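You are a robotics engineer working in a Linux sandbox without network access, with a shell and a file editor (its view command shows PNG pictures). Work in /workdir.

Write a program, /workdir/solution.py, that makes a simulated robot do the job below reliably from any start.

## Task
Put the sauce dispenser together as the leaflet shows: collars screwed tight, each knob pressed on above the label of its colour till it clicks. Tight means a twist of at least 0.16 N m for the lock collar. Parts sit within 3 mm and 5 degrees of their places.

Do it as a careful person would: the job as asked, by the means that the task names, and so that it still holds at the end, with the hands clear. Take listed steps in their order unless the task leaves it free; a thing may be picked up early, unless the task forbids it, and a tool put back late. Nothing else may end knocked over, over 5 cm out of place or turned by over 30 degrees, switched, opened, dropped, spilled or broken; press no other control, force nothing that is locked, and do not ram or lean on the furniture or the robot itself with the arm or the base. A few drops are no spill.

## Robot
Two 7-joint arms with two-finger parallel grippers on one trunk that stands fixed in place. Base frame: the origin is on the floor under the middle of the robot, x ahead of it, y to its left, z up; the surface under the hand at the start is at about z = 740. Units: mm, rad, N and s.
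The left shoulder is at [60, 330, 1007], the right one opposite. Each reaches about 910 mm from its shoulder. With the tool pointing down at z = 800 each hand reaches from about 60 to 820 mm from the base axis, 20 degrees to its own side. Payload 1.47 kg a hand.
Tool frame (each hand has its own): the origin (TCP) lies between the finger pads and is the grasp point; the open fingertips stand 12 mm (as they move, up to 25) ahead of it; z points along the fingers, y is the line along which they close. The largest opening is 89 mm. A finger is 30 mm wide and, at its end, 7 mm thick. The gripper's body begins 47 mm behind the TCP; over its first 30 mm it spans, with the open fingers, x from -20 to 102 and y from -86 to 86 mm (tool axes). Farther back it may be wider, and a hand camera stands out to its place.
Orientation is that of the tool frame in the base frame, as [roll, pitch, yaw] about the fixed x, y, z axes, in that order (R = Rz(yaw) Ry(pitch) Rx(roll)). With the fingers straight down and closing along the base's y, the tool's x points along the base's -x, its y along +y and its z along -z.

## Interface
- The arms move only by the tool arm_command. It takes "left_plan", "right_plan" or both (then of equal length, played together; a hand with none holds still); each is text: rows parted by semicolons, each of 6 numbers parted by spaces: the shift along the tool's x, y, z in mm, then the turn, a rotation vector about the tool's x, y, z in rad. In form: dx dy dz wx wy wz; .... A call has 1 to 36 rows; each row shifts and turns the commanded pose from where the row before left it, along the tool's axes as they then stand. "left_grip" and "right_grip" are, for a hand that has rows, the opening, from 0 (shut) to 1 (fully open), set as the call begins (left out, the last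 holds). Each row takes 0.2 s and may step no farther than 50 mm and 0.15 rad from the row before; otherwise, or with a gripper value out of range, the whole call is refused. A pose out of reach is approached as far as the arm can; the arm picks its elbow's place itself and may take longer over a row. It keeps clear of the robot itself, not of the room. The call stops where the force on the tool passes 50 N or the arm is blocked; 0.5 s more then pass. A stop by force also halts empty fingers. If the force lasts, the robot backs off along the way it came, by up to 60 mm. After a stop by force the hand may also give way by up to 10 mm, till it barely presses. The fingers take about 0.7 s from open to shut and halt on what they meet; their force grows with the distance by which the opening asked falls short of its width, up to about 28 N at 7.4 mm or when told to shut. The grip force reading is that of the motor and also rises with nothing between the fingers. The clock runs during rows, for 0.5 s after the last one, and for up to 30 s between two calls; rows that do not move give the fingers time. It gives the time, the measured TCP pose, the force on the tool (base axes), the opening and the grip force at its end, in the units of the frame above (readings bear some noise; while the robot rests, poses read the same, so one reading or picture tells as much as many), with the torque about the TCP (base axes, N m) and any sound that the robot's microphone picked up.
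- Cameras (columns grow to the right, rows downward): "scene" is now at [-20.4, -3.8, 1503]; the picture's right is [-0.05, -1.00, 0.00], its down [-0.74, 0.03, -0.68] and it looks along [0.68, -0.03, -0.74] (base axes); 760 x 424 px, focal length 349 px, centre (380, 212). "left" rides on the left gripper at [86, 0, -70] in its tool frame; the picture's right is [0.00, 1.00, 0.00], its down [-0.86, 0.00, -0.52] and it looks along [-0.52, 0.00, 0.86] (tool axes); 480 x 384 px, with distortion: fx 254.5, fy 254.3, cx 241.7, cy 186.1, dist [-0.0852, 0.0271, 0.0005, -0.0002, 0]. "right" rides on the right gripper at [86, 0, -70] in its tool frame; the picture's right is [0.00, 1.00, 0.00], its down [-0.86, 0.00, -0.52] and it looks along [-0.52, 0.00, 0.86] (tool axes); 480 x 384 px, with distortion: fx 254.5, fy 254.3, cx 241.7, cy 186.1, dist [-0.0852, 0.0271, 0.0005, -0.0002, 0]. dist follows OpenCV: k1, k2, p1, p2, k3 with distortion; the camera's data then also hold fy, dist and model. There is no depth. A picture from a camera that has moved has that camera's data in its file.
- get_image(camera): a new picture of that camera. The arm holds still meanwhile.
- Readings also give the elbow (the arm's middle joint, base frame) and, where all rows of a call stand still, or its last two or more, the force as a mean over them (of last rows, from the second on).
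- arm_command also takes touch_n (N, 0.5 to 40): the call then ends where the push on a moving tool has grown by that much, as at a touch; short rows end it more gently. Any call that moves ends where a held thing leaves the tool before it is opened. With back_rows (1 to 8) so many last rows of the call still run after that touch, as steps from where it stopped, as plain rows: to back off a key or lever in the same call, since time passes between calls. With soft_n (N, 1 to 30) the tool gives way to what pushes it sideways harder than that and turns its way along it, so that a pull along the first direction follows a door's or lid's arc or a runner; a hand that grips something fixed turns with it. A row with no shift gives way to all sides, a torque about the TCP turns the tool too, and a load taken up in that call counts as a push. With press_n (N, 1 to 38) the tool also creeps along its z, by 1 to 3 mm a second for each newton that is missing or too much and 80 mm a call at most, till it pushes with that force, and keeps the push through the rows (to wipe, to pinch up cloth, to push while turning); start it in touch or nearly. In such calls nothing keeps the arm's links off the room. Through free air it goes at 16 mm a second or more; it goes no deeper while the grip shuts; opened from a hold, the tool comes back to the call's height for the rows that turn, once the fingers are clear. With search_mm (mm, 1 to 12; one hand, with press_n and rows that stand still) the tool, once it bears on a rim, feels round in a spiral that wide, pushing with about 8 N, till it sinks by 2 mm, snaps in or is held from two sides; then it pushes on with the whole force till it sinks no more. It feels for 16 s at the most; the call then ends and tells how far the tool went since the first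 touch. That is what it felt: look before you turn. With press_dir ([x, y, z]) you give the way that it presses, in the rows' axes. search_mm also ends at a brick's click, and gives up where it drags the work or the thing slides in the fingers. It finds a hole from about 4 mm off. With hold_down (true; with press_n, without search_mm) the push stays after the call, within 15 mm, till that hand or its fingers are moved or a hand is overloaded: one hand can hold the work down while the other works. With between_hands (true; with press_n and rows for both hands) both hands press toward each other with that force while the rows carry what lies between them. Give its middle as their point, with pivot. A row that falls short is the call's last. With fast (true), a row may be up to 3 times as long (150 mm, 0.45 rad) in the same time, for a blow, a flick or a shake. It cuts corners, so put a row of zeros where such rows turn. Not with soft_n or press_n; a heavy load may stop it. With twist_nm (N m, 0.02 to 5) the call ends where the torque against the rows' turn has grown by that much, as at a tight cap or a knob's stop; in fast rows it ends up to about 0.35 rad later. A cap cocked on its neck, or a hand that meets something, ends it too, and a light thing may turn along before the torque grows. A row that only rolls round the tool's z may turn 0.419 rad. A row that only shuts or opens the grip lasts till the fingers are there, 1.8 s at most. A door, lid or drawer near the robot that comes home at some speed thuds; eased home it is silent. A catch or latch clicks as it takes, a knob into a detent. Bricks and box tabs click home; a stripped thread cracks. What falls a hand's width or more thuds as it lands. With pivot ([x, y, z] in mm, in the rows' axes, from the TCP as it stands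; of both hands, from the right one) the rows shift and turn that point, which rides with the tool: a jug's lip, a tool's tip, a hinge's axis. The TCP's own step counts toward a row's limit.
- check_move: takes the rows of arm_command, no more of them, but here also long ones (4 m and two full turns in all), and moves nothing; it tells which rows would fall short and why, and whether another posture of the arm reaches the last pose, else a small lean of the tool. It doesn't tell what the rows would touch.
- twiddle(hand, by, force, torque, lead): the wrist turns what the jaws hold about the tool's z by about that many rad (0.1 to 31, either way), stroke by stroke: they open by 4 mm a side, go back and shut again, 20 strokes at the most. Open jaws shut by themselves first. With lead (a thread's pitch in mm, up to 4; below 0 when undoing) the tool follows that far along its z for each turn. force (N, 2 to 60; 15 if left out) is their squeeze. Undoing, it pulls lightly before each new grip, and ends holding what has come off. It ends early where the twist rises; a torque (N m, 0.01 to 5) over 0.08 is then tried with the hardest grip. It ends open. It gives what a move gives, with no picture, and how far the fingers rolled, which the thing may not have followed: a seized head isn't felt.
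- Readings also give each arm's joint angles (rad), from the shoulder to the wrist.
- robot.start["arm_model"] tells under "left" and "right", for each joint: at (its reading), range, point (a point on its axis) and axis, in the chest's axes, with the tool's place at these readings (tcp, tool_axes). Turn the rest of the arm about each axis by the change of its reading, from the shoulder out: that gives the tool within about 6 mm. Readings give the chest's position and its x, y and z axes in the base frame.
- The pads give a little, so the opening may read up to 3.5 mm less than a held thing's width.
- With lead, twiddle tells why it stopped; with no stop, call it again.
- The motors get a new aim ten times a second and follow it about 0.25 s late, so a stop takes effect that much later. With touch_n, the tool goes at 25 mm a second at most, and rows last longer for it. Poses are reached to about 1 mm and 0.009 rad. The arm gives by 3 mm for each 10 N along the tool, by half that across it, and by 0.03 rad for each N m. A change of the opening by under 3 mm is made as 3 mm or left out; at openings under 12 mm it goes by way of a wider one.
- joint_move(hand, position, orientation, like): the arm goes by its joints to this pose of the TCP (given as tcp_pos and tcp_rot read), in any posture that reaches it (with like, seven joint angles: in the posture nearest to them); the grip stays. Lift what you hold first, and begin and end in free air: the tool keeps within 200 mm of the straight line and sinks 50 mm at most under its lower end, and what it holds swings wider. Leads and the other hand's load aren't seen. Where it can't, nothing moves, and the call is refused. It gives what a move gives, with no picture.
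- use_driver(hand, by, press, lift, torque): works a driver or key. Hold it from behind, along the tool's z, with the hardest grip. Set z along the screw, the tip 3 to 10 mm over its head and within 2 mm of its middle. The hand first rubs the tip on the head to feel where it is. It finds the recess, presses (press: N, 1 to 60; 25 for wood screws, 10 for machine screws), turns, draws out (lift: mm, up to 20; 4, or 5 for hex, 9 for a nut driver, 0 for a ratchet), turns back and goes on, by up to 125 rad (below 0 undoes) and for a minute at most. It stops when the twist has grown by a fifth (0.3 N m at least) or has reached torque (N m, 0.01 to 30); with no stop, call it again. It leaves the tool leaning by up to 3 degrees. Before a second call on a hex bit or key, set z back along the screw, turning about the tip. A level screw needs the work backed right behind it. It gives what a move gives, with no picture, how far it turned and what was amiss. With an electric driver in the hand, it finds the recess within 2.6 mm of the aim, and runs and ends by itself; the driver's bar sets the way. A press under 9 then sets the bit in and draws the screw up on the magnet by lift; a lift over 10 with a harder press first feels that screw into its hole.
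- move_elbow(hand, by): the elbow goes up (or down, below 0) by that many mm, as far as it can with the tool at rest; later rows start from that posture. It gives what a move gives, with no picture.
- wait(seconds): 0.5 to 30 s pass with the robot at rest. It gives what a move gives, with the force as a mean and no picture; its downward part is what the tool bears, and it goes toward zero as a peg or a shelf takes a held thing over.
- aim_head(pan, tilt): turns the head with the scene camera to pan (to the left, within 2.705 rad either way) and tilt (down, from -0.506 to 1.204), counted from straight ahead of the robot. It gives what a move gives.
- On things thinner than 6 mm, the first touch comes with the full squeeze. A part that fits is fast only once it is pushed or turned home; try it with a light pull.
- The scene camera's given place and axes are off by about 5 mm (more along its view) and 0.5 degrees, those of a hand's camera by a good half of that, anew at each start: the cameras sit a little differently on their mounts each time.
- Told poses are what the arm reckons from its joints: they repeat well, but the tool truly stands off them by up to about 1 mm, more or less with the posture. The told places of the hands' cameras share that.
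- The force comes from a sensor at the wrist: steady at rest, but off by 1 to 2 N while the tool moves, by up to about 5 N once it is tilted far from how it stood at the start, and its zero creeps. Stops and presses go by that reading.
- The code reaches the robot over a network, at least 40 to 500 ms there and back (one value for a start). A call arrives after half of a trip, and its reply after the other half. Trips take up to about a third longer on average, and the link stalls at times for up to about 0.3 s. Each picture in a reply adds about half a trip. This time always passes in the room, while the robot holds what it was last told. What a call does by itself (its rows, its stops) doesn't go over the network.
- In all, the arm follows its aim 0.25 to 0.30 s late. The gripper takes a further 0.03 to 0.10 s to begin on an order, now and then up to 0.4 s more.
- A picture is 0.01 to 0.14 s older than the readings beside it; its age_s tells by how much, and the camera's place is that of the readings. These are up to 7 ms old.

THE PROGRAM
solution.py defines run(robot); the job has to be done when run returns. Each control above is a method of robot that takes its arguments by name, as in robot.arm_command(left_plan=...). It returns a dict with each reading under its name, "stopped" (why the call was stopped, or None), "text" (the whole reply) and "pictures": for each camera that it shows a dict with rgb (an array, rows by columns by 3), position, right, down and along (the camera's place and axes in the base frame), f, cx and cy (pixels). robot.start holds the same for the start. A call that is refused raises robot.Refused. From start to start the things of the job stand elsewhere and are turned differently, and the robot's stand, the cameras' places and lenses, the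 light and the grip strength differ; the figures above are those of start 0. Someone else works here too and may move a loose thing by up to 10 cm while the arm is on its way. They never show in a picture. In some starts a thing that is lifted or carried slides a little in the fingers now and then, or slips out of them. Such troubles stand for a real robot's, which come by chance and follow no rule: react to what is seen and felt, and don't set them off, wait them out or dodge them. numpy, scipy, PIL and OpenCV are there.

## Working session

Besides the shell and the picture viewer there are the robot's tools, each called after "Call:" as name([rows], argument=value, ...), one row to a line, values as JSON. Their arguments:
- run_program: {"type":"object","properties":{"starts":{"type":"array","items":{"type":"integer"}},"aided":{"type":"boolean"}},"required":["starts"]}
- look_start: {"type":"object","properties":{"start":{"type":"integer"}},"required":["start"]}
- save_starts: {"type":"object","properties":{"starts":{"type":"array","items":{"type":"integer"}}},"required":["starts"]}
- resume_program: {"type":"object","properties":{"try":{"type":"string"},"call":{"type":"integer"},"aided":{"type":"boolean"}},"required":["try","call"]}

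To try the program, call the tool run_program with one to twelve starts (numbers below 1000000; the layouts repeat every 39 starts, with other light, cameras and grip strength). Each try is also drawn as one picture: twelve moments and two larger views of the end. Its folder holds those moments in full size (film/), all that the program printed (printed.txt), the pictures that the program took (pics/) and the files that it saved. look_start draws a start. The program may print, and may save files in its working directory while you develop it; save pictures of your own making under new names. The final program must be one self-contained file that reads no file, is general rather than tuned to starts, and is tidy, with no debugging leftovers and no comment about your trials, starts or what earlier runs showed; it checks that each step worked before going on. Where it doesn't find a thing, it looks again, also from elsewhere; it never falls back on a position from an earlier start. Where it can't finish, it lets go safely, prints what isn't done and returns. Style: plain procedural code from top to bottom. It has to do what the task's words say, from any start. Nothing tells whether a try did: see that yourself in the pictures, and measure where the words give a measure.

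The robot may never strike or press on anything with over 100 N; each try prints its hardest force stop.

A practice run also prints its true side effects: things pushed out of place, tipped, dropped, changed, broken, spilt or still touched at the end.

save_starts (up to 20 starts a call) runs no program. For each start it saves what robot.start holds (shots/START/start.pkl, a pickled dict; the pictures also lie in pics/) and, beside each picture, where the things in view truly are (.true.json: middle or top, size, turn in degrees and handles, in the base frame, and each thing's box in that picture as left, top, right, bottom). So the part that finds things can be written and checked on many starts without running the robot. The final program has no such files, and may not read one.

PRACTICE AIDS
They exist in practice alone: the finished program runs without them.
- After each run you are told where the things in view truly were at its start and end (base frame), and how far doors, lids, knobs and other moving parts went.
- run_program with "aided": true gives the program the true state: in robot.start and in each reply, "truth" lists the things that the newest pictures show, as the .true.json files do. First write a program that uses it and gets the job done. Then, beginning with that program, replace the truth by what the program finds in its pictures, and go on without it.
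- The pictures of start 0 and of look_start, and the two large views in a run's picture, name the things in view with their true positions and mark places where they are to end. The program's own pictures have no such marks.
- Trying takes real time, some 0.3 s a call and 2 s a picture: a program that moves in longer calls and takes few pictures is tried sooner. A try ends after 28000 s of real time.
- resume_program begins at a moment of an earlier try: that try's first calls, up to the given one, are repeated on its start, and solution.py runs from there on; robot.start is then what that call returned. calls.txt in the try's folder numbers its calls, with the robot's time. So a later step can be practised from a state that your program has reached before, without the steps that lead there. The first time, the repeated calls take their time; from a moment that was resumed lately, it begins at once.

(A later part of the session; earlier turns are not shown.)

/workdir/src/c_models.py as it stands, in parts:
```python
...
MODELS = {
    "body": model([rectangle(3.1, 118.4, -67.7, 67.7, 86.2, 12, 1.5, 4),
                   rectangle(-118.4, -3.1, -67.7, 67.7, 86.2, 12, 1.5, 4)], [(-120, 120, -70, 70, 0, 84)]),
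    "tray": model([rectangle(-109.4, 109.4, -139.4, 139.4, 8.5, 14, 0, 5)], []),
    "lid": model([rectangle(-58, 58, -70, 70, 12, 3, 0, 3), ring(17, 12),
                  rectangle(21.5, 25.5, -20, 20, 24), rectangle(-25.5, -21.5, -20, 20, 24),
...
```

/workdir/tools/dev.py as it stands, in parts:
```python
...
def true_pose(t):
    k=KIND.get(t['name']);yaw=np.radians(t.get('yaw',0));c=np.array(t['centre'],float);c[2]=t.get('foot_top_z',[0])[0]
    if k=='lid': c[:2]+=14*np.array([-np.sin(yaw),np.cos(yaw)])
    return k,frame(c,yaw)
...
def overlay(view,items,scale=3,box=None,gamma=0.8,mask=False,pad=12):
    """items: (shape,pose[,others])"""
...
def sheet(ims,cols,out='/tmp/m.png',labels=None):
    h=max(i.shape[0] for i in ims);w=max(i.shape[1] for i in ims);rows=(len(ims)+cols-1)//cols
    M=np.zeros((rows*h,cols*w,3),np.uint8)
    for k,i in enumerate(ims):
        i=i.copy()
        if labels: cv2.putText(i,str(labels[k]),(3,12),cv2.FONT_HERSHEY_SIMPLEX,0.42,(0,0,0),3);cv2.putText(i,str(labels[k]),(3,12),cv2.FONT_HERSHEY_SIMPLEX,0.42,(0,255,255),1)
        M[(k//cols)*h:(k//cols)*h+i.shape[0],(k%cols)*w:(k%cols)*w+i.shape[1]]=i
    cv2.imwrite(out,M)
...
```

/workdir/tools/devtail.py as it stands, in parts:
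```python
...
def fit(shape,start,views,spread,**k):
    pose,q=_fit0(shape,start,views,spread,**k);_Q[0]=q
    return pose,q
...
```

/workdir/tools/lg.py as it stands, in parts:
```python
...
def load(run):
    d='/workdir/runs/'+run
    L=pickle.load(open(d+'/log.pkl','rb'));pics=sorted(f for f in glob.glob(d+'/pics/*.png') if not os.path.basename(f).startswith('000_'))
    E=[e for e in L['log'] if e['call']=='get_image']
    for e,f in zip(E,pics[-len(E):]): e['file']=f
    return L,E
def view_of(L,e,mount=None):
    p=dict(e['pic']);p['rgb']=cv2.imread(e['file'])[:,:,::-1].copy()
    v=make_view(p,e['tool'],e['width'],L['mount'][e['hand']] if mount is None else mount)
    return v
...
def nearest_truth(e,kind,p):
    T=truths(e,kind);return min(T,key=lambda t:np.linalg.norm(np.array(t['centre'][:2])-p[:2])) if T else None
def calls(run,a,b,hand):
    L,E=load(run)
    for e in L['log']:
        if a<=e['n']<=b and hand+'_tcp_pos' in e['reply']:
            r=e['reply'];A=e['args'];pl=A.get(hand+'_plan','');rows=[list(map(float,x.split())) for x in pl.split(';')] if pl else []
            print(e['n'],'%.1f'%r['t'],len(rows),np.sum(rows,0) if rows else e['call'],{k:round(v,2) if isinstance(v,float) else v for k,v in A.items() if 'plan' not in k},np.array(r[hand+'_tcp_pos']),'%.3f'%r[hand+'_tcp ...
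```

Call:
run_program(starts=[0,3,5,7,8,14,17,19,24,34,6,9], aided=true)

```text
start 0: the program ran to its end; ended at 180 s after 98 calls; force stops 0; side effects: pump barrel1 is still touched; picture: runs/018_start0/film.png
truly, at the start (base frame, mm): sauce dispenser middle [669.0, -13.0, 784.0], turned 175.0 degrees; spout lid middle [761.0, 268.0, 777.0], turned -90.0 degrees; pump barrel middle [810.0, 155.0, 799.0], turned -90.0 degrees; valve ball middle [572.0, 223.0, 748.0], turned -10.0 degrees; pump spring middle [623.0, 100.0, 760.0], turned -37.0 degrees; pump plunger middle [575.0, 103.0, 787.0], turned 162.0 degrees; spout lid middle [761.0, -328.0, 777.0], turned -90.0 degrees; pump barrel middle [810.0, -215.0, 799.0], turned -90.0 degrees; valve ball middle [595.0, -274.0, 752.0], turned -73.0 degrees; pump spring middle [626.0, -201.0, 764.0], turned 153.0 degrees; pump plunger middle [735.0, -215.0, 791.0], turned -90.0 degrees; lock collar middle [660.0, 240.0, 752.0], turned -90.0 degrees; red pump knob middle [566.0, 379.0, 751.0], turned -132.0 degrees; lock collar middle [660.0, -300.0, 752.0], turned -90.0 degrees; yellow pump knob middle [601.0, -349.0, 755.0], turned 151.0 degrees; second pump tray middle [720.0, -285.0, 753.0], turned -90.0 degrees
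truly, at the end (base frame, mm): sauce dispenser middle [562.0, -10.0, 784.0], turned 175.0 degrees; spout lid middle [624.0, 0.0, 854.0], turned 175.0 degrees; pump barrel middle [810.0, 155.0, 799.0], turned -90.0 degrees; valve ball middle [572.0, 223.0, 748.0], turned -10.0 degrees; pump spring middle [623.0, 100.0, 760.0], turned -37.0 degrees; pump plunger middle [575.0, 103.0, 787.0], turned 162.0 degrees; spout lid middle [505.0, 11.0, 854.0], turned 175.0 degrees; pump barrel middle [555.0, -470.0, 1004.0], turned -98.0 degrees; valve ball middle [595.0, -274.0, 752.0], turned -73.0 degrees; pump spring middle [626.0, -201.0, 764.0], turned 153.0 degrees; pump plunger middle [735.0, -215.0, 791.0], turned -90.0 degrees; lock collar middle [660.0, 240.0, 752.0], turned -90.0 degrees; red pump knob middle [566.0, 379.0, 751.0], turned -132.0 degrees; lock collar middle [660.0, -300.0, 752.0], turned -90.0 degrees; yellow pump knob middle [601.0, -349.0, 755.0], turned 151.0 degrees; red napkin middle [673.0, -545.0, 765.0], its own corners [[620.0, -453.0, 746.0], [620.0, -598.0, 747.0], [700.0, -638.0, 789.0], [734.0, -457.0, 746.0]], 35% lying open
Not finished: it found no way there; nothing moved
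t=f(*a,**k)
             ~^^^^^^^^
  File "solution.py", line 892, in take_posture
    command("joint_move", hand=hand, position=pose[:3, 3].tolist(), like=joints,
    ~~~~~~~^^^^^^^^^^^^^^^^^^^^^^^^^^^^^^^^^^^^^^^^^^^^^^^^^^^^^^^^^^^^^^^^^^^^^
            orientation=Rotation.from_matrix(pose[:3, :3]).as_euler("xyz").tolist())
            ^^^^^^^^^^^^^^^^^^^^^^^^^^^^^^^^^^^^^^^^^^^^^^^^^^^^^^^^^^^^^^^^^^^^^^^^
  File "solution.py", line 646, in command
    JOB["reading"] = getattr(JOB["robot"], name)(**arguments)
                     ~~~~~~~~~~~~~~~~~~~~~~~~~~~^^^^^^^^^^^^^
  File "solution.py", line 1545, in f
    out=getattr(s.r,name)(**kw);_N[0]+=1
           ~~~~~~~~~~~~^^
Refused: it found no way there; nothing moved

done 2 of 14, 96 calls, sim 180 s, real 397 s

start 3: the program ran to its end; ended at 758 s after 462 calls; force stops 0; side effects: none; picture: runs/018_start3/film.png
truly, at the start (base frame, mm): sauce dispenser middle [685.0, -82.0, 784.0], turned 166.0 degrees; spout lid middle [725.0, 204.0, 777.0], turned -90.0 degrees; pump barrel middle [774.0, 91.0, 799.0], turned -90.0 degrees; valve ball middle [518.0, 185.0, 748.0], turned -118.0 degrees; pump spring middle [614.0, 99.0, 764.0], turned 2.0 degrees; pump plunger middle [672.0, 72.0, 791.0], turned -55.0 degrees; spout lid middle [714.0, -381.0, 777.0], turned -89.0 degrees; pump barrel middle [762.0, -267.0, 799.0], turned -89.0 degrees; valve ball middle [562.0, -416.0, 752.0], turned 150.0 degrees; pump spring middle [576.0, -251.0, 764.0], turned 148.0 degrees; pump plunger middle [644.0, -274.0, 791.0], turned -61.0 degrees; lock collar middle [624.0, 176.0, 752.0], turned -90.0 degrees; red pump knob middle [515.0, 135.0, 751.0], turned -161.0 degrees; lock collar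 middle [490.0, -345.0, 748.0], turned -119.0 degrees; yellow pump knob middle [509.0, -419.0, 751.0], turned -110.0 degrees; first pump tray middle [684.0, 161.0, 753.0], turned -90.0 degrees
truly, at the end (base frame, mm): sauce dispenser middle [536.0, -42.0, 784.0], turned 165.0 degrees; spout lid middle [599.0, -44.0, 854.0], turned 165.0 degrees; pump barrel middle [596.0, -57.0, 812.0], turned -104.0 degrees; spout lid middle [483.0, -13.0, 854.0], turned 164.0 degrees; pump barrel middle [479.0, -26.0, 812.0], turned -16.0 degrees; pump plunger middle [479.0, -26.0, 874.0], turned -32.0 degrees; lock collar middle [596.0, -57.0, 864.0], turned -110.0 degrees; red pump knob middle [596.0, -58.0, 924.0], turned -177.0 degrees; lock collar middle [479.0, -26.0, 864.0], turned -23.0 degrees; yellow pump knob middle [479.0, -26.0, 924.0], turned -67.0 degrees; red napkin middle [623.0, -595.0, 765.0], its own corners [[570.0, -503.0, 746.0], [570.0, -648.0, 747.0], [650.0, -687.0, 789.0], [684.0, -507.0, 746.0]], 35% lying open; cane basket middle [595.0, -578.0, 760.0], turned -90.0 degrees; teal t-shirt middle [758.0, 409.0, 788.0], its own corners (two of the hem, then the upper outer ends) [[766.0, 315.0, 748.0], [739.0, 419.0, 746.0], [887.0, 328.0, 756.0], [698.0, 340.0, 745.0]], the middle of its top edge [790.0, 519.0, 749.0], 12% lying open; second pump tray middle [673.0, -338.0, 753.0], turned -89.0 degrees; laundry basket middle [780.0, 417.0, 782.0], turned -90.0 degrees
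left hand: the spring is not where it was
done 14 of 14, 462 calls, sim 757 s, real 1629 s

start 5: the program ran to its end; ended at 732 s after 429 calls; force stops 0; side effects: none; picture: runs/018_start5/film.png
truly, at the start (base frame, mm): sauce dispenser middle [671.0, -81.0, 784.0], turned -13.0 degrees; spout lid middle [718.0, 195.0, 777.0], turned -92.0 degrees; pump barrel middle [763.0, 80.0, 799.0], turned -92.0 degrees; valve ball middle [481.0, 251.0, 748.0], turned -28.0 degrees; pump spring middle [645.0, 96.0, 764.0], turned 50.0 degrees; pump plunger middle [688.0, 83.0, 791.0], turned -92.0 degrees; spout lid middle [711.0, -378.0, 777.0], turned -90.0 degrees; pump barrel middle [760.0, -265.0, 799.0], turned -90.0 degrees; valve ball middle [519.0, -347.0, 748.0], turned 17.0 degrees; pump spring middle [513.0, -272.0, 760.0], turned -154.0 degrees; pump plunger middle [596.0, -244.0, 791.0], turned 11.0 degrees; lock collar middle [547.0, 355.0, 748.0], turned -65.0 degrees; red pump knob middle [489.0, 200.0, 751.0], turned -175.0 degrees; lock collar middle [610.0, -350.0, 752.0], turned -90.0 degrees; yellow pump knob middle [580.0, -410.0, 755.0], turned -90.0 degrees; second pump tray middle [670.0, -335.0, 753.0], turned -90.0 degrees
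truly, at the end (base frame, mm): sauce dispenser middle [608.0, -57.0, 784.0], turned -14.0 degrees; spout lid middle [547.0, -57.0, 854.0], turned -15.0 degrees; pump barrel middle [551.0, -44.0, 812.0], turned -103.0 degrees; spout lid middle [662.0, -85.0, 854.0], turned -15.0 degrees; pump barrel middle [666.0, -71.0, 812.0], turned -15.0 degrees; lock collar middle [551.0, -44.0, 864.0], turned -115.0 degrees; red pump knob middle [551.0, -44.0, 924.0], turned 171.0 degrees; lock collar middle [666.0, -71.0, 864.0], turned -6.0 degrees; yellow pump knob middle [665.0, -71.0, 924.0], turned -135.0 degrees; red napkin middle [623.0, -595.0, 765.0], its own corners [[570.0, -503.0, 746.0], [570.0, -648.0, 747.0], [650.0, -687.0, 789.0], [684.0, -507.0, 746.0]], 35% lying open; cane basket middle [595.0, -578.0, 760.0], turned -90.0 degrees; teal t-shirt middle [758.0, 409.0, 788.0], its own corners (two of the hem, then the upper outer ends) [[766.0, 315.0, 748.0], [739.0, 419.0, 746.0], [887.0, 328.0, 756.0], [698.0, 340.0, 745.0]], the middle of its top edge [790.0, 519.0, 749.0], 12% lying open; second pump tray middle [670.0, -335.0, 753.0], turned -90.0 degrees; laundry basket middle [780.0, 417.0, 782.0], turned -90.0 degrees
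done 14 of 14, 429 calls, sim 732 s, real 1679 s

start 7: the program ran to its end; ended at 870 s after 474 calls; force stops 0; side effects: none; picture: runs/018_start7/film.png
truly, at the start (base frame, mm): sauce dispenser middle [562.0, -29.0, 784.0], turned 145.0 degrees; spout lid middle [661.0, 268.0, 777.0], turned -90.0 degrees; pump barrel middle [710.0, 155.0, 799.0], turned -90.0 degrees; valve ball middle [470.0, 354.0, 748.0], turned 92.0 degrees; pump spring middle [576.0, 163.0, 764.0], turned 106.0 degrees; pump plunger middle [635.0, 155.0, 791.0], turned -90.0 degrees; spout lid middle [661.0, -328.0, 777.0], turned -90.0 degrees; pump barrel middle [710.0, -215.0, 799.0], turned -90.0 degrees; valve ball middle [462.0, -340.0, 748.0], turned 111.0 degrees; pump spring middle [565.0, -210.0, 764.0], turned -90.0 degrees; pump plunger middle [500.0, -191.0, 791.0], turned -75.0 degrees; lock collar middle [534.0, 376.0, 748.0], turned -1.0 degrees; red pump knob middle [399.0, 367.0, 751.0], turned 129.0 degrees; lock collar middle [516.0, -257.0, 752.0], turned 5.0 degrees; yellow pump knob middle [530.0, -360.0, 755.0], turned -90.0 degrees
truly, at the end (base frame, mm): sauce dispenser middle [539.0, -33.0, 784.0], turned 144.0 degrees; spout lid middle [596.0, -56.0, 854.0], turned 143.0 degrees; pump barrel middle [589.0, -67.0, 812.0], turned -36.0 degrees; pump plunger middle [590.0, -66.0, 874.0], turned -113.0 degrees; spout lid middle [500.0, 14.0, 854.0], turned 144.0 degrees; pump barrel middle [492.0, 3.0, 812.0], turned -126.0 degrees; pump plunger middle [492.0, 3.0, 874.0], turned -55.0 degrees; lock collar middle [589.0, -67.0, 864.0], turned -20.0 degrees; red pump knob middle [590.0, -66.0, 924.0], turned 77.0 degrees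; lock collar middle [492.0, 3.0, 864.0], turned -9.0 degrees; yellow pump knob middle [491.0, -47.0, 843.0], turned -80.0 degrees; teal t-shirt middle [709.0, 458.0, 788.0], its own corners (two of the hem, then the upper outer ends) [[717.0, 364.0, 748.0], [690.0, 469.0, 746.0], [840.0, 380.0, 756.0], [649.0, 389.0, 745.0]], the middle of its top edge [740.0, 569.0, 749.0], 12% lying open; red napkin middle [573.0, -545.0, 765.0], its own corners [[520.0, -453.0, 746.0], [520.0, -598.0, 747.0], [600.0, -637.0, 789.0], [634.0, -457.0, 746.0]], 35% lying open; cane basket middle [545.0, -528.0, 760.0], turned -90.0 degrees; laundry basket middle [731.0, 467.0, 782.0], turned -90.0 degrees; second pump tray middle [620.0, -285.0, 753.0], turned -90.0 degrees
left hand: the collar is not where it was
right hand: the knob slipped out of the fingers
right hand: the knob is not to be found
Not finished: the knob could not be fitted
done 13 of 14, 474 calls, sim 870 s, real 1821 s

start 8: the program ran to its end; ended at 836 s after 437 calls; force stops 0; side effects: none; picture: runs/018_start8/film.png
truly, at the start (base frame, mm): sauce dispenser middle [640.0, 67.0, 784.0], turned 11.0 degrees; spout lid middle [761.0, 368.0, 777.0], turned -90.0 degrees; pump barrel middle [810.0, 255.0, 799.0], turned -90.0 degrees; valve ball middle [596.0, 479.0, 748.0], turned 58.0 degrees; pump spring middle [599.0, 256.0, 764.0], turned 119.0 degrees; pump plunger middle [668.0, 231.0, 791.0], turned -155.0 degrees; spout lid middle [761.0, -228.0, 777.0], turned -90.0 degrees; pump barrel middle [769.0, -125.0, 799.0], turned 14.0 degrees; valve ball middle [593.0, -214.0, 752.0], turned -78.0 degrees; pump spring middle [632.0, -138.0, 764.0], turned -29.0 degrees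; pump plunger middle [566.0, -97.0, 787.0], turned 12.0 degrees; lock collar middle [533.0, 432.0, 748.0], turned -88.0 degrees; red pump knob middle [546.0, 345.0, 751.0], turned 59.0 degrees; lock collar middle [660.0, -200.0, 752.0], turned -90.0 degrees; yellow pump knob middle [545.0, -166.0, 751.0], turned -112.0 degrees; second pump tray middle [720.0, -185.0, 753.0], turned -90.0 degrees
truly, at the end (base frame, mm): sauce dispenser middle [549.0, 21.0, 784.0], turned 11.0 degrees; spout lid middle [493.0, -5.0, 854.0], turned 10.0 degrees; pump barrel middle [491.0, 8.0, 812.0], turned -79.0 degrees; spout lid middle [611.0, 18.0, 854.0], turned 10.0 degrees; pump barrel middle [609.0, 32.0, 812.0], turned 100.0 degrees; pump plunger middle [609.0, 32.0, 874.0], turned 36.0 degrees; lock collar middle [491.0, 8.0, 864.0], turned -89.0 degrees; red pump knob middle [492.0, 8.0, 924.0], turned 24.0 degrees; lock collar middle [609.0, 32.0, 864.0], turned 17.0 degrees; yellow pump knob middle [609.0, 32.0, 924.0], turned -85.0 degrees; red napkin middle [673.0, -445.0, 765.0], its own corners [[620.0, -353.0, 746.0], [620.0, -498.0, 747.0], [700.0, -538.0, 789.0], [734.0, -357.0, 746.0]], 35% lying open; cane basket middle [645.0, -428.0, 760.0], turned -90.0 degrees; teal t-shirt middle [808.0, 559.0, 788.0], its own corners (two of the hem, then the upper outer ends) [[816.0, 465.0, 748.0], [789.0, 569.0, 746.0], [937.0, 478.0, 756.0], [748.0, 490.0, 745.0]], the middle of its top edge [840.0, 669.0, 749.0], 12% lying open; first pump tray middle [720.0, 325.0, 753.0], turned -90.0 degrees; laundry basket middle [830.0, 567.0, 782.0], turned -90.0 degrees
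done 14 of 14, 437 calls, sim 836 s, real 1826 s

start 14: the program ran to its end; ended at 741 s after 451 calls; force stops 0; side effects: none; picture: runs/018_start14/film.png
truly, at the start (base frame, mm): sauce dispenser middle [583.0, -49.0, 784.0], turned 164.0 degrees; spout lid middle [661.0, 268.0, 777.0], turned -90.0 degrees; pump barrel middle [710.0, 155.0, 799.0], turned -90.0 degrees; valve ball middle [428.0, 271.0, 748.0], turned -152.0 degrees; pump spring middle [516.0, 102.0, 760.0], turned -36.0 degrees; pump plunger middle [599.0, 164.0, 791.0], turned -145.0 degrees; spout lid middle [661.0, -328.0, 777.0], turned -90.0 degrees; pump barrel middle [710.0, -215.0, 799.0], turned -90.0 degrees; valve ball middle [470.0, -329.0, 748.0], turned 60.0 degrees; pump spring middle [534.0, -213.0, 764.0], turned -41.0 degrees; pump plunger middle [592.0, -198.0, 791.0], turned 36.0 degrees; lock collar middle [534.0, 310.0, 752.0], turned -7.0 degrees; red pump knob middle [496.0, 413.0, 751.0], turned -19.0 degrees; lock collar middle [560.0, -300.0, 752.0], turned -90.0 degrees; yellow pump knob middle [460.0, -257.0, 751.0], turned 149.0 degrees; first pump tray middle [620.0, 225.0, 753.0], turned -90.0 degrees
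truly, at the end (base frame, mm): sauce dispenser middle [538.0, -31.0, 784.0], turned 163.0 degrees; spout lid middle [600.0, -35.0, 854.0], turned 162.0 degrees; pump barrel middle [597.0, -48.0, 812.0], turned -108.0 degrees; pump plunger middle [597.0, -49.0, 874.0], turned -166.0 degrees; spout lid middle [486.0, 0.0, 854.0], turned 161.0 degrees; pump barrel middle [482.0, -14.0, 812.0], turned -108.0 degrees; pump plunger middle [482.0, -14.0, 874.0], turned 62.0 degrees; lock collar middle [597.0, -48.0, 864.0], turned -167.0 degrees; red pump knob middle [597.0, -49.0, 924.0], turned -67.0 degrees; lock collar middle [482.0, -14.0, 864.0], turned -100.0 degrees; yellow pump knob middle [482.0, -14.0, 924.0], turned -167.0 degrees; teal t-shirt middle [707.0, 459.0, 788.0], its own corners (two of the hem, then the upper outer ends) [[716.0, 365.0, 748.0], [689.0, 469.0, 746.0], [836.0, 378.0, 756.0], [648.0, 390.0, 745.0]], the middle of its top edge [740.0, 569.0, 749.0], 12% lying open; red napkin middle [573.0, -545.0, 765.0], its own corners [[520.0, -453.0, 746.0], [520.0, -598.0, 747.0], [600.0, -637.0, 789.0], [634.0, -457.0, 746.0]], 35% lying open; cane basket middle [545.0, -528.0, 760.0], turned -90.0 degrees; laundry basket middle [730.0, 467.0, 782.0], turned -90.0 degrees; second pump tray middle [620.0, -285.0, 753.0], turned -90.0 degrees
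done 14 of 14, 451 calls, sim 741 s, real 1611 s

start 17: the program ran to its end; ended at 393 s after 241 calls; force stops 0; side effects: none; picture: runs/018_start17/film.png
truly, at the start (base frame, mm): sauce dispenser middle [629.0, -53.0, 784.0], turned 165.0 degrees; spout lid middle [661.0, 218.0, 777.0], turned -90.0 degrees; pump barrel middle [710.0, 105.0, 799.0], turned -90.0 degrees; valve ball middle [426.0, 238.0, 748.0], turned -90.0 degrees; pump spring middle [560.0, 86.0, 764.0], turned -157.0 degrees; pump plunger middle [635.0, 105.0, 791.0], turned -90.0 degrees; spout lid middle [661.0, -378.0, 777.0], turned -90.0 degrees; pump barrel middle [710.0, -265.0, 799.0], turned -90.0 degrees; valve ball middle [517.0, -335.0, 752.0], turned -91.0 degrees; pump spring middle [594.0, -268.0, 764.0], turned -15.0 degrees; pump plunger middle [635.0, -265.0, 791.0], turned -90.0 degrees; lock collar middle [527.0, 184.0, 752.0], turned -153.0 degrees; red pump knob middle [530.0, 250.0, 755.0], turned -90.0 degrees; lock collar middle [560.0, -350.0, 752.0], turned -90.0 degrees; yellow pump knob middle [450.0, -361.0, 751.0], turned 109.0 degrees; second pump tray middle [620.0, -335.0, 753.0], turned -90.0 degrees
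truly, at the end (base frame, mm): sauce dispenser middle [534.0, -44.0, 784.0], turned 164.0 degrees; spout lid middle [597.0, -47.0, 854.0], turned 164.0 degrees; pump barrel middle [593.0, -61.0, 812.0], turned -106.0 degrees; valve ball middle [593.0, -61.0, 773.0], turned -107.0 degrees; pump spring middle [560.0, 86.0, 764.0], turned -157.0 degrees; pump plunger middle [635.0, 105.0, 791.0], turned -90.0 degrees; spout lid middle [482.0, -13.0, 854.0], turned 164.0 degrees; pump barrel middle [479.0, -25.0, 812.0], turned -16.0 degrees; valve ball middle [479.0, -25.0, 773.0], turned -62.0 degrees; pump spring middle [594.0, -268.0, 764.0], turned -15.0 degrees; pump plunger middle [635.0, -265.0, 791.0], turned -90.0 degrees; lock collar middle [527.0, 184.0, 752.0], turned -153.0 degrees; red pump knob middle [530.0, 250.0, 755.0], turned -90.0 degrees; lock collar middle [560.0, -350.0, 752.0], turned -90.0 degrees; yellow pump knob middle [450.0, -361.0, 751.0], turned 109.0 degrees; teal t-shirt middle [708.0, 409.0, 788.0], its own corners (two of the hem, then the upper outer ends) [[716.0, 315.0, 748.0], [689.0, 419.0, 746.0], [837.0, 328.0, 756.0], [648.0, 340.0, 745.0]], the middle of its top edge [740.0, 519.0, 749.0], 12% lying open
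right hand: the spring is not where it was
right hand: the spring is not where it was
right hand: the spring is not to be found
Not finished: the spring could not be fitted
done 6 of 14, 241 calls, sim 393 s, real 807 s

start 19: the program ran to its end; ended at 671 s after 426 calls; force stops 0; side effects: none; picture: runs/018_start19/film.png
truly, at the start (base frame, mm): sauce dispenser middle [614.0, -29.0, 784.0], turned 99.0 degrees; spout lid middle [661.0, 268.0, 777.0], turned -90.0 degrees; pump barrel middle [710.0, 155.0, 799.0], turned -90.0 degrees; valve ball middle [407.0, 298.0, 748.0], turned 77.0 degrees; pump spring middle [508.0, 134.0, 764.0], turned -176.0 degrees; pump plunger middle [571.0, 144.0, 791.0], turned -98.0 degrees; spout lid middle [661.0, -328.0, 777.0], turned -90.0 degrees; pump barrel middle [710.0, -215.0, 799.0], turned -90.0 degrees; valve ball middle [550.0, -255.0, 752.0], turned -23.0 degrees; pump spring middle [591.0, -194.0, 764.0], turned -111.0 degrees; pump plunger middle [635.0, -215.0, 791.0], turned -90.0 degrees; lock collar middle [472.0, 383.0, 748.0], turned -48.0 degrees; red pump knob middle [527.0, 255.0, 755.0], turned 37.0 degrees; lock collar middle [560.0, -300.0, 752.0], turned -90.0 degrees; yellow pump knob middle [505.0, -317.0, 755.0], turned 13.0 degrees; second pump tray middle [620.0, -285.0, 753.0], turned -90.0 degrees
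truly, at the end (base frame, mm): sauce dispenser middle [550.0, -25.0, 784.0], turned 99.0 degrees; spout lid middle [574.0, -83.0, 854.0], turned 98.0 degrees; pump barrel middle [561.0, -85.0, 812.0], turned -82.0 degrees; spout lid middle [556.0, 35.0, 854.0], turned 98.0 degrees; pump barrel middle [543.0, 34.0, 812.0], turned -82.0 degrees; pump plunger middle [543.0, 34.0, 874.0], turned -68.0 degrees; lock collar middle [561.0, -85.0, 864.0], turned -17.0 degrees; red pump knob middle [562.0, -85.0, 924.0], turned 0.0 degrees; lock collar middle [543.0, 34.0, 864.0], turned -58.0 degrees; yellow pump knob middle [543.0, 34.0, 924.0], turned 51.0 degrees; teal t-shirt middle [708.0, 459.0, 788.0], its own corners (two of the hem, then the upper outer ends) [[716.0, 365.0, 748.0], [689.0, 469.0, 746.0], [837.0, 378.0, 756.0], [648.0, 390.0, 745.0]], the middle of its top edge [740.0, 569.0, 749.0], 12% lying open; red napkin middle [573.0, -545.0, 765.0], its own corners [[520.0, -453.0, 746.0], [520.0, -598.0, 747.0], [600.0, -637.0, 789.0], [634.0, -457.0, 746.0]], 35% lying open; cane basket middle [545.0, -528.0, 760.0], turned -90.0 degrees; laundry basket middle [730.0, 467.0, 782.0], turned -90.0 degrees; second pump tray middle [620.0, -285.0, 753.0], turned -90.0 degrees; first pump tray middle [620.0, 225.0, 753.0], turned -90.0 degrees
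done 14 of 14, 426 calls, sim 672 s, real 1487 s

start 24: the program ran to its end; ended at 624 s after 417 calls; force stops 0; side effects: none; picture: runs/018_start24/film.png
truly, at the start (base frame, mm): sauce dispenser middle [622.0, 71.0, 784.0], turned -91.0 degrees; spout lid middle [712.0, 372.0, 777.0], turned -90.0 degrees; pump barrel middle [762.0, 259.0, 799.0], turned -90.0 degrees; valve ball middle [559.0, 332.0, 752.0], turned 165.0 degrees; pump spring middle [549.0, 235.0, 764.0], turned 139.0 degrees; pump plunger middle [663.0, 238.0, 791.0], turned 148.0 degrees; spout lid middle [711.0, -228.0, 777.0], turned -90.0 degrees; pump barrel middle [760.0, -115.0, 799.0], turned -90.0 degrees; valve ball middle [547.0, -180.0, 752.0], turned -163.0 degrees; pump spring middle [640.0, -117.0, 764.0], turned 127.0 degrees; pump plunger middle [556.0, -105.0, 791.0], turned -123.0 degrees; lock collar middle [478.0, 385.0, 748.0], turned 162.0 degrees; red pump knob middle [594.0, 506.0, 751.0], turned -104.0 degrees; lock collar middle [574.0, -269.0, 752.0], turned 86.0 degrees; yellow pump knob middle [493.0, -277.0, 751.0], turned 99.0 degrees; second pump tray middle [670.0, -185.0, 753.0], turned -90.0 degrees
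truly, at the end (base frame, mm): sauce dispenser middle [622.0, 71.0, 784.0], turned -91.0 degrees; spout lid middle [610.0, 132.0, 854.0], turned -92.0 degrees; pump barrel middle [624.0, 131.0, 812.0], turned 178.0 degrees; pump plunger middle [624.0, 130.0, 874.0], turned 131.0 degrees; spout lid middle [607.0, 12.0, 854.0], turned -92.0 degrees; pump barrel middle [622.0, 12.0, 812.0], turned -91.0 degrees; pump plunger middle [623.0, 12.0, 874.0], turned -109.0 degrees; lock collar middle [624.0, 131.0, 864.0], turned 65.0 degrees; red pump knob middle [594.0, 506.0, 751.0], turned -104.0 degrees; lock collar middle [622.0, 12.0, 864.0], turned 17.0 degrees; yellow pump knob middle [493.0, -277.0, 751.0], turned 99.0 degrees; red napkin middle [623.0, -445.0, 765.0], its own corners [[570.0, -353.0, 746.0], [570.0, -498.0, 747.0], [650.0, -537.0, 789.0], [684.0, -357.0, 746.0]], 35% lying open; cane basket middle [595.0, -428.0, 760.0], turned -90.0 degrees; teal t-shirt middle [758.0, 559.0, 788.0], its own corners (two of the hem, then the upper outer ends) [[766.0, 465.0, 748.0], [739.0, 569.0, 746.0], [887.0, 478.0, 756.0], [698.0, 490.0, 745.0]], the middle of its top edge [790.0, 669.0, 749.0], 12% lying open; first pump tray middle [671.0, 328.0, 753.0], turned -90.0 degrees; laundry basket middle [780.0, 567.0, 782.0], turned -90.0 degrees
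left hand: the knob is not where it was
left hand: the knob is not where it was
left hand: the knob is not to be found
Not finished: the knob could not be fitted
done 12 of 14, 417 calls, sim 624 s, real 1466 s

start 34: the program ran to its end; ended at 626 s after 406 calls; force stops 0; side effects: none; picture: runs/018_start34/film.png
truly, at the start (base frame, mm): sauce dispenser middle [580.0, -112.0, 784.0], turned 10.0 degrees; spout lid middle [661.0, 218.0, 777.0], turned -90.0 degrees; pump barrel middle [710.0, 105.0, 799.0], turned -90.0 degrees; valve ball middle [472.0, 240.0, 748.0], turned -77.0 degrees; pump spring middle [548.0, 130.0, 764.0], turned 123.0 degrees; pump plunger middle [607.0, 129.0, 791.0], turned 118.0 degrees; spout lid middle [661.0, -378.0, 777.0], turned -90.0 degrees; pump barrel middle [710.0, -265.0, 799.0], turned -90.0 degrees; valve ball middle [493.0, -314.0, 752.0], turned 86.0 degrees; pump spring middle [515.0, -245.0, 764.0], turned -81.0 degrees; pump plunger middle [581.0, -276.0, 791.0], turned -71.0 degrees; lock collar middle [536.0, 196.0, 752.0], turned 175.0 degrees; red pump knob middle [407.0, 194.0, 751.0], turned -66.0 degrees; lock collar middle [560.0, -350.0, 752.0], turned -90.0 degrees; yellow pump knob middle [539.0, -418.0, 755.0], turned -7.0 degrees; second pump tray middle [620.0, -335.0, 753.0], turned -90.0 degrees
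truly, at the end (base frame, mm): sauce dispenser middle [580.0, -112.0, 784.0], turned 10.0 degrees; spout lid middle [525.0, -137.0, 854.0], turned 10.0 degrees; pump barrel middle [523.0, -123.0, 812.0], turned -81.0 degrees; spout lid middle [642.0, -116.0, 854.0], turned 8.0 degrees; pump barrel middle [640.0, -103.0, 812.0], turned -82.0 degrees; pump plunger middle [640.0, -103.0, 874.0], turned -48.0 degrees; lock collar middle [523.0, -123.0, 864.0], turned 179.0 degrees; red pump knob middle [524.0, -123.0, 924.0], turned -86.0 degrees; lock collar middle [640.0, -103.0, 864.0], turned -42.0 degrees; yellow pump knob middle [640.0, -103.0, 924.0], turned -27.0 degrees; teal t-shirt middle [708.0, 409.0, 788.0], its own corners (two of the hem, then the upper outer ends) [[716.0, 315.0, 748.0], [689.0, 419.0, 746.0], [837.0, 328.0, 756.0], [648.0, 340.0, 745.0]], the middle of its top edge [740.0, 519.0, 749.0], 12% lying open; red napkin middle [573.0, -595.0, 765.0], its own corners [[520.0, -503.0, 746.0], [520.0, -648.0, 747.0], [600.0, -687.0, 789.0], [634.0, -507.0, 746.0]], 35% lying open; cane basket middle [545.0, -578.0, 760.0], turned -90.0 degrees; laundry basket middle [730.0, 417.0, 782.0], turned -90.0 degrees; second pump tray middle [620.0, -335.0, 753.0], turned -90.0 degrees; first pump tray middle [620.0, 175.0, 753.0], turned -90.0 degrees
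done 14 of 14, 406 calls, sim 626 s, real 1451 s

start 6: the program ran to its end; ended at 764 s after 440 calls; force stops 0; side effects: none; picture: runs/018_start6/film.png
truly, at the start (base frame, mm): sauce dispenser middle [672.0, 9.0, 784.0], turned -10.0 degrees; spout lid middle [711.0, 318.0, 777.0], turned -90.0 degrees; pump barrel middle [760.0, 205.0, 799.0], turned -90.0 degrees; valve ball middle [544.0, 292.0, 752.0], turned -37.0 degrees; pump spring middle [595.0, 220.0, 764.0], turned -72.0 degrees; pump plunger middle [692.0, 149.0, 787.0], turned 19.0 degrees; spout lid middle [711.0, -278.0, 777.0], turned -90.0 degrees; pump barrel middle [760.0, -165.0, 799.0], turned -90.0 degrees; valve ball middle [517.0, -239.0, 748.0], turned -143.0 degrees; pump spring middle [594.0, -161.0, 764.0], turned 73.0 degrees; pump plunger middle [692.0, -110.0, 787.0], turned 101.0 degrees; lock collar middle [487.0, 247.0, 748.0], turned 19.0 degrees; red pump knob middle [465.0, 318.0, 751.0], turned 176.0 degrees; lock collar middle [610.0, -250.0, 752.0], turned -90.0 degrees; yellow pump knob middle [511.0, -322.0, 751.0], turned -9.0 degrees; second pump tray middle [670.0, -235.0, 753.0], turned -90.0 degrees
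truly, at the end (base frame, mm): sauce dispenser middle [565.0, 22.0, 784.0], turned -10.0 degrees; spout lid middle [504.0, 19.0, 854.0], turned -10.0 degrees; pump barrel middle [507.0, 33.0, 812.0], turned -99.0 degrees; spout lid middle [621.0, -1.0, 854.0], turned -11.0 degrees; pump barrel middle [624.0, 12.0, 812.0], turned -101.0 degrees; lock collar middle [507.0, 33.0, 864.0], turned 2.0 degrees; red pump knob middle [508.0, 33.0, 924.0], turned 151.0 degrees; lock collar middle [624.0, 12.0, 864.0], turned -79.0 degrees; yellow pump knob middle [624.0, 13.0, 924.0], turned 26.0 degrees; red napkin middle [623.0, -495.0, 765.0], its own corners [[570.0, -403.0, 746.0], [570.0, -548.0, 747.0], [650.0, -587.0, 789.0], [684.0, -407.0, 746.0]], 35% lying open; cane basket middle [595.0, -478.0, 760.0], turned -90.0 degrees; teal t-shirt middle [758.0, 509.0, 788.0], its own corners (two of the hem, then the upper outer ends) [[766.0, 415.0, 748.0], [739.0, 519.0, 746.0], [887.0, 428.0, 756.0], [698.0, 440.0, 745.0]], the middle of its top edge [790.0, 619.0, 749.0], 12% lying open; laundry basket middle [780.0, 517.0, 782.0], turned -90.0 degrees; first pump tray middle [670.0, 275.0, 753.0], turned -90.0 degrees; second pump tray middle [670.0, -235.0, 753.0], turned -90.0 degrees
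done 14 of 14, 440 calls, sim 764 s, real 1644 s

start 9: the program ran to its end; ended at 652 s after 430 calls; force stops 0; side effects: none; picture: runs/018_start9/film.png
truly, at the start (base frame, mm): sauce dispenser middle [570.0, 21.0, 784.0], turned -93.0 degrees; spout lid middle [661.0, 318.0, 777.0], turned -90.0 degrees; pump barrel middle [509.0, 199.0, 799.0], turned -39.0 degrees; valve ball middle [449.0, 326.0, 748.0], turned 75.0 degrees; pump spring middle [565.0, 200.0, 764.0], turned -90.0 degrees; pump plunger middle [635.0, 205.0, 791.0], turned -90.0 degrees; spout lid middle [661.0, -278.0, 777.0], turned -90.0 degrees; pump barrel middle [674.0, -154.0, 799.0], turned 54.0 degrees; valve ball middle [439.0, -291.0, 748.0], turned -89.0 degrees; pump spring middle [468.0, -179.0, 760.0], turned -87.0 degrees; pump plunger middle [589.0, -158.0, 791.0], turned 77.0 degrees; lock collar middle [560.0, 290.0, 752.0], turned -90.0 degrees; red pump knob middle [458.0, 271.0, 751.0], turned -59.0 degrees; lock collar middle [560.0, -250.0, 752.0], turned -90.0 degrees; yellow pump knob middle [503.0, -321.0, 755.0], turned 54.0 degrees; first pump tray middle [620.0, 275.0, 753.0], turned -90.0 degrees
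truly, at the end (base frame, mm): sauce dispenser middle [570.0, 21.0, 784.0], turned -93.0 degrees; spout lid middle [559.0, 82.0, 854.0], turned -94.0 degrees; pump barrel middle [573.0, 81.0, 812.0], turned -5.0 degrees; spout lid middle [553.0, -37.0, 854.0], turned -94.0 degrees; pump barrel middle [567.0, -38.0, 812.0], turned 85.0 degrees; pump plunger middle [567.0, -38.0, 874.0], turned 87.0 degrees; lock collar middle [573.0, 81.0, 864.0], turned 3.0 degrees; red pump knob middle [573.0, 81.0, 924.0], turned -93.0 degrees; lock collar middle [567.0, -38.0, 864.0], turned 6.0 degrees; yellow pump knob middle [567.0, -38.0, 924.0], turned 80.0 degrees; red napkin middle [573.0, -495.0, 765.0], its own corners [[520.0, -403.0, 746.0], [520.0, -548.0, 747.0], [600.0, -587.0, 789.0], [634.0, -407.0, 746.0]], 35% lying open; teal t-shirt middle [707.0, 509.0, 788.0], its own corners (two of the hem, then the upper outer ends) [[716.0, 415.0, 748.0], [689.0, 519.0, 746.0], [836.0, 428.0, 756.0], [648.0, 440.0, 745.0]], the middle of its top edge [740.0, 619.0, 749.0], 12% lying open; cane basket middle [545.0, -478.0, 760.0], turned -90.0 degrees; laundry basket middle [730.0, 517.0, 782.0], turned -90.0 degrees; first pump tray middle [620.0, 275.0, 753.0], turned -90.0 degrees; second pump tray middle [620.0, -235.0, 753.0], turned -90.0 degrees
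right hand: the collar is not where it was
done 14 of 14, 430 calls, sim 652 s, real 1563 s
```

```bash
cd /workdir; for s in 0 3 5 7 8 14 17 19 24 34 6 9; do echo "== $s: $(grep -c POSTURE runs/018_start$s/log.txt) postures, $(grep -c CHECK runs/018_start$s/log.txt) checks, $(grep -c SEARCH runs/018_start$s/log.txt) search, $(grep -c SLIDE runs/018_start$s/log.txt) slides"; done; grep -h "CHECK\|SEARCH" runs/018_start*/log.txt | cut -c1-220 | head -8; tail -4 runs/018_start0/log.txt | cut -c1-200; grep -A12 "DONE.*ball" runs/018_start17/log.txt | tail -9 | cut -c1-150; tail -8 runs/018_start24/log.txt | cut -c1-150; tail -7 runs/018_start7/log.txt | cut -c1-150
```

```text
== 0: 0 postures, 0 checks, 0 search, 1 slides
== 3: 2 postures, 0 checks, 0 search, 1 slides
== 5: 0 postures, 0 checks, 0 search, 2 slides
== 7: 2 postures, 0 checks, 0 search, 1 slides
== 8: 1 postures, 0 checks, 0 search, 1 slides
== 14: 2 postures, 0 checks, 0 search, 1 slides
== 17: 1 postures, 0 checks, 0 search, 1 slides
== 19: 2 postures, 0 checks, 0 search, 1 slides
== 24: 0 postures, 0 checks, 0 search, 0 slides
== 34: 0 postures, 0 checks, 0 search, 0 slides
== 6: 1 postures, 0 checks, 0 search, 1 slides
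== 9: 2 postures, 0 checks, 0 search, 0 slides
 159.3 #83 DONE right lid
 159.3 #84 GRASP right barrel [804.72, -215.76, 857.29, 0.15, 0.38, 0.0] tw 0.00 open 50
 163.2 #87   loose barrel q 0.65 err [-0.1, -0.0, -0.1] yaw 0.3 tilt 0.0/0
 166.2 #89   feel free z 856.5 F [0.7, -1.0, -0.4] T [0.13, 0.07, 0.06] w 50.0
 303.2 #185   loose spring q 0.56 err [0.6, -0.4, -0.0] yaw 0.0 tilt 0.0/0
 303.2 #186 GRASP right spring [594.58, -268.44, 790.87, 0.11, -0.0, 0.0] tw 0.00 open 41
 305.8 #189 TROUBLE in ('measure_loose', 'right', 'spring') the spring is not where it was
 332.7 #206   loose spring q 0.60 err [1.0, -0.0, 0.0] yaw 0.0 tilt 0.0/0
 332.7 #207 GRASP right spring [594.98, -268.01, 790.9, 0.12, -0.0, 0.0] tw 0.00 open 41
 335.1 #210 TROUBLE in ('measure_loose', 'right', 'spring') the spring is not where it was
 384.5 #238 TROUBLE in ('search_for', 'right', 'spring') the spring is not to be found
 384.5 #238 TROUBLE in ('install', 'right', 'spring') the spring could not be fitted
 392.7 #241 POSTURE right [0.22, 0.2, -0.56, 1.57, 0.11, 1.41, -0.34]
 543.4 #365   verify True
 543.4 #365 DONE left collar
 543.4 #366 GRASP left knob [595.48, 506.55, 767.25, 0.32, -0.0, 0.0] tw 0.00 open 53
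 547.8 #369 TROUBLE in ('measure_loose', 'left', 'knob') the knob is not where it was
 569.0 #384 GRASP left knob [595.45, 506.9, 767.25, 0.32, -0.0, 0.0] tw 0.00 open 53
 574.8 #387 TROUBLE in ('measure_loose', 'left', 'knob') the knob is not where it was
 619.2 #415 TROUBLE in ('search_for', 'left', 'knob') the knob is not to be found
 619.2 #415 TROUBLE in ('install', 'left', 'knob') the knob could not be fitted
 790.8 #434 GRASP right knob [529.71, -359.83, 771.25, 1.56, -0.0, 0.0] tw 1.62 open 53
 801.3 #438   loose knob q 0.78 err [-0.1, 0.2, 0.7] yaw 0.0 tilt 0.0/0
 804.9 #440   feel free z 770.9 F [0.6, 0.2, 0.4] T [-0.04, 0.06, 0.01] w 52.8
 808.3 #444 STOP stopped in row 13 (right hand): the held thing left the tool; the commanded pose is now the measured one
 812.1 #444 TROUBLE in ('approach', 'right', 'knob') the knob slipped out of the fingers
 864.3 #472 TROUBLE in ('search_for', 'right', 'knob') the knob is not to be found
 864.3 #472 TROUBLE in ('install', 'right', 'knob') the knob could not be fitted
```

```bash
cd /workdir; python3 tools/stats.py 018 | cut -c1-330 | grep -v "^ball 0\|^spring [01]"; python3 tools/stats.py 018 | grep "^ball [01]\|^spring [01]" | python3 -c "
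import sys
for l in sys.stdin:
    w=l.split();r=sorted(eval(x) for x in w[1:]);print(w[0],['%.2f'%x for x in r[:5]],len(r))"
```

```text
('held', 'ball') 22 q [0.28 0.3  0.49] rms [0.67 0.69 0.69] z range -2.0 1.4
('held', 'barrel') 53 q [0.39 0.44 0.52] rms [0.82 0.71 0.55] z range -1.4 1.4
('held', 'collar') 40 q [0.21 0.23 0.37] rms [0.43 0.48 0.98] z range -0.7 2.0
('held', 'knob') 17 q [0.28 0.3  0.32] rms [0.49 0.53 0.68] z range -0.8 1.7
('held', 'lid') 36 q [0.65 0.69 0.72] rms [0.57 0.86 0.72] z range -1.3 2.4
('held', 'plunger') 20 q [0.32 0.34 0.42] rms [0.9  0.45 1.03] z range -0.5 1.7
('held', 'spring') 23 q [0.41 0.44 0.51] rms [0.36 0.53 0.63] z range -0.6 1.5
('loose', 'ball') 22 q [0.28 0.3  0.49] rms [0.67 1.09 0.06] z range -0.1 -0.0
('loose', 'barrel') 23 q [0.61 0.65 0.68] rms [0.46 0.47 0.2 ] z range -0.5 0.2
('loose', 'collar') 20 q [0.56 0.56 0.64] rms [0.42 0.58 0.79] z range 0.4 1.1
('loose', 'knob') 18 q [0.63 0.67 0.77] rms [0.36 0.39 0.46] z range 0.1 0.7
('loose', 'lid') 24 q [0.74 0.79 0.81] rms [1.04 0.49 0.65] z range -1.0 0.1
('loose', 'plunger') 20 q [0.51 0.55 0.64] rms [0.77 0.48 0.42] z range 0.3 0.6
('loose', 'spring') 42 q [0.41 0.45 0.56] rms [0.6  0.67 0.11] z range -0.3 0.3
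('seated', 'barrel') 191 q [0.56 0.65 0.74] rms [0.45 0.7  0.62] z range -1.4 1.8
('seated', 'body') 36 q [0.65 0.81 0.87] rms [1.   1.2  1.12] z range -2.3 -0.1
('seated', 'collar') 20 q [0.51 0.54 0.58] rms [0.52 0.57 0.65] z range -0.4 1.2
('seated', 'knob') 17 q [0.87 0.89 0.9 ] rms [0.46 0.48 0.7 ] z range -0.4 1.6
('seated', 'lid') 101 q [0.6  0.72 0.79] rms [0.48 0.53 1.05] z range -2.0 0.1
('seated', 'plunger') 97 q [0.35 0.64 0.94] rms [0.54 0.6  0.95] z range 0.4 2.1
lid pokes [0, 0, 1, 2, 0, 0, 0, 1, 0, 2, 0, 1, 1, 0, 0, 0, 1, 0, 2, 0, 0, 1, 0, 0] median s 35
barrel pokes [1, 1, 1, 0, 0, 1, 0, 0, 0, 3, 0, 0, 0, 0, 0, 1, 0, 0, 0, 1, 0, 0] median s 43
ball pokes [0, 0, 0, 0, 0, 0, 0, 0, 0, 0, 0, 0, 0, 0, 0, 0, 0, 0, 0, 0, 0, 0] median s 28
spring pokes [0, 0, 0, 0, 0, 1, 0, 0, 0, 0, 1, 0, 1, 0, 0, 0, 0, 0, 0, 0] median s 29
plunger pokes [0, 0, 0, 0, 0, 0, 0, 0, 0, 0, 0, 0, 0, 0, 0, 0, 0, 0, 0, 0] median s 32
collar pokes [0, 0, 0, 0, 0, 0, 0, 0, 0, 0, 0, 0, 0, 0, 0, 0, 0, 0, 0, 0] median s 94
knob pokes [0, 0, 0, 0, 0, 0, 0, 0, 0, 0, 0, 0, 0, 0, 0, 0, 0] median s 42
screwed [12.5  12.48 12.49 12.5  12.55 12.49 12.52 12.5  12.49 12.49 12.49 12.56 12.52 12.49 12.53 12.52 12.57 12.59 12.55 12.56]
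ball ['1.70', '2.03', '2.09', '2.34', '2.40'] 22
spring ['1.18', '1.23', '1.27', '1.31', '1.31'] 20
```

```bash
cd /workdir; cat > /tmp/a.py <<'E'
exec(open('/workdir/tools/lg.py').read())
ims=[];lab=[]
for run,ns,kind in (('018_start17',(189,210),'spring'),('018_start24',(369,387),'knob')):
    L,E=load(run)
    for e in E:
        if e['n'] in ns:
            v=view_of(L,e);p=e['things'][e['hand'],kind];t=nearest_truth(e,kind,p[:3,3]);tp=true_pose(t)[1]
            po,q=fit(MODELS[kind],p,[v],[2,2,.3,0,0,0],span=10);po2,q2=fit(MODELS[kind],tp,[v],[.5,.5,.3,0,0,0],span=3)
            print(e['n'],p[:3,3],tp[:3,3],po[:3,3],q,q2)
            ims.append(overlay(v,[(MODELS[kind],po)],3,120));lab.append(e['n'])
sheet(ims,4,labels=lab)
calls('018_start0',89,98,'right')
L,E=load('018_start0')
for e in L['log'][88:]:
    if 'right_joint angles' in e['reply']: print(e['n'],e['reply']['right_joint angles'])
calls('018_start7',442,445,'right')
E
python3 /tmp/a.py | cut -c1-200
```

```text
189 [ 594.58 -268.44  743.98] [ 594. -268.  744.] [ 595.07 -271.21  744.1 ] 0.27002258755539793 0.24770112423679078
210 [ 594.98 -268.01  744.02] [ 594. -268.  744.] [ 594.51 -270.53  744.18] 0.2609301030814957 0.25754357601634575
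369 [595.48 506.55 740.  ] [594. 506. 740.] [594.74 506.34 740.02] 0.1506823987905398 0.14934811205603937
387 [595.45 506.9  740.  ] [594. 506. 740.] [594.96 506.35 740.  ] 0.15361846685571778 0.15061531035217893
89 166.2 6 [-10.55   0.04  26.25   0.     0.     0.  ] {'touch_n': 5} [ 803.4 -216.5  856.5] 0.150 F [ 0.7 -1.  -0.4] T0.06 w 50.0  
90 167.7 2 [0. 0. 0. 0. 0. 0.] {'right_grip': 0.0} [ 803.4 -216.3  857.3] 0.143 F [ 0.2 -1.2  0.4] T0.07 w 32.4  
91 169.2 4 [ 13.05  -0.12 -32.48   0.     0.     0.  ] {} [ 802.9 -215.9  891.7] 0.143 F [ 0.4 -1.2 -0.7] T0.06 w 32.4  
93 173.9 19 [-233.11 -242.87 -175.84   -0.03    0.      0.08] {} [497.   -4.1 968. ] 0.057 F [ 0.3 -1.3 -0.5] T0.06 w 32.4  
94 177.9 16 [ 85.07 467.96 -75.56  -0.01  -0.38   0.06] {} [ 571.4 -470.4 1059.7] 0.007 F [ 0.3 -0.2 -0.3] T0.00 w 32.4  
95 178.9 0 arm_command {} [ 571.2 -470.3 1059.3] 0.007 F [ 0.1  0.  -0.3] T0.00 w 32.4  
96 179.8 1 [-1.19 -0.31 -0.71 -0.   -0.01  0.01] {} [ 570.5 -470.3 1060.5] -0.001 F [ 0.1  0.1 -0.2] T0.00 w 32.4  
89 [0.593, 0.991, -0.728, 1.203, 0.799, 0.813, -0.379]
90 [0.595, 0.991, -0.73, 1.203, 0.799, 0.813, -0.372]
91 [0.597, 0.946, -0.749, 1.182, 0.761, 0.873, -0.346]
93 [2.094, 0.403, -1.487, 2.084, 0.279, 0.716, 0.438]
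94 [2.145, -0.246, -2.297, 1.56, -0.183, 1.414, -0.147]
95 [2.143, -0.246, -2.297, 1.56, -0.182, 1.412, -0.147]
96 [2.149, -0.253, -2.297, 1.55, -0.187, 1.428, -0.134]
442 808.3 4 [ -0.07  -0.01 -35.     0.     0.     0.  ] {} [ 529.7 -359.7  806.1] 1.562 F [0.5 0.3 0.2] T0.00 w 35.6  
444 812.1 20 [ 305.99 -175.41 -178.19    0.      0.      0.89] {} [ 514.5 -209.9  971.5] 1.192 F [0.6 0.5 0.7] T0.00 w 0.0 stopped in row 13 (right hand) 
```

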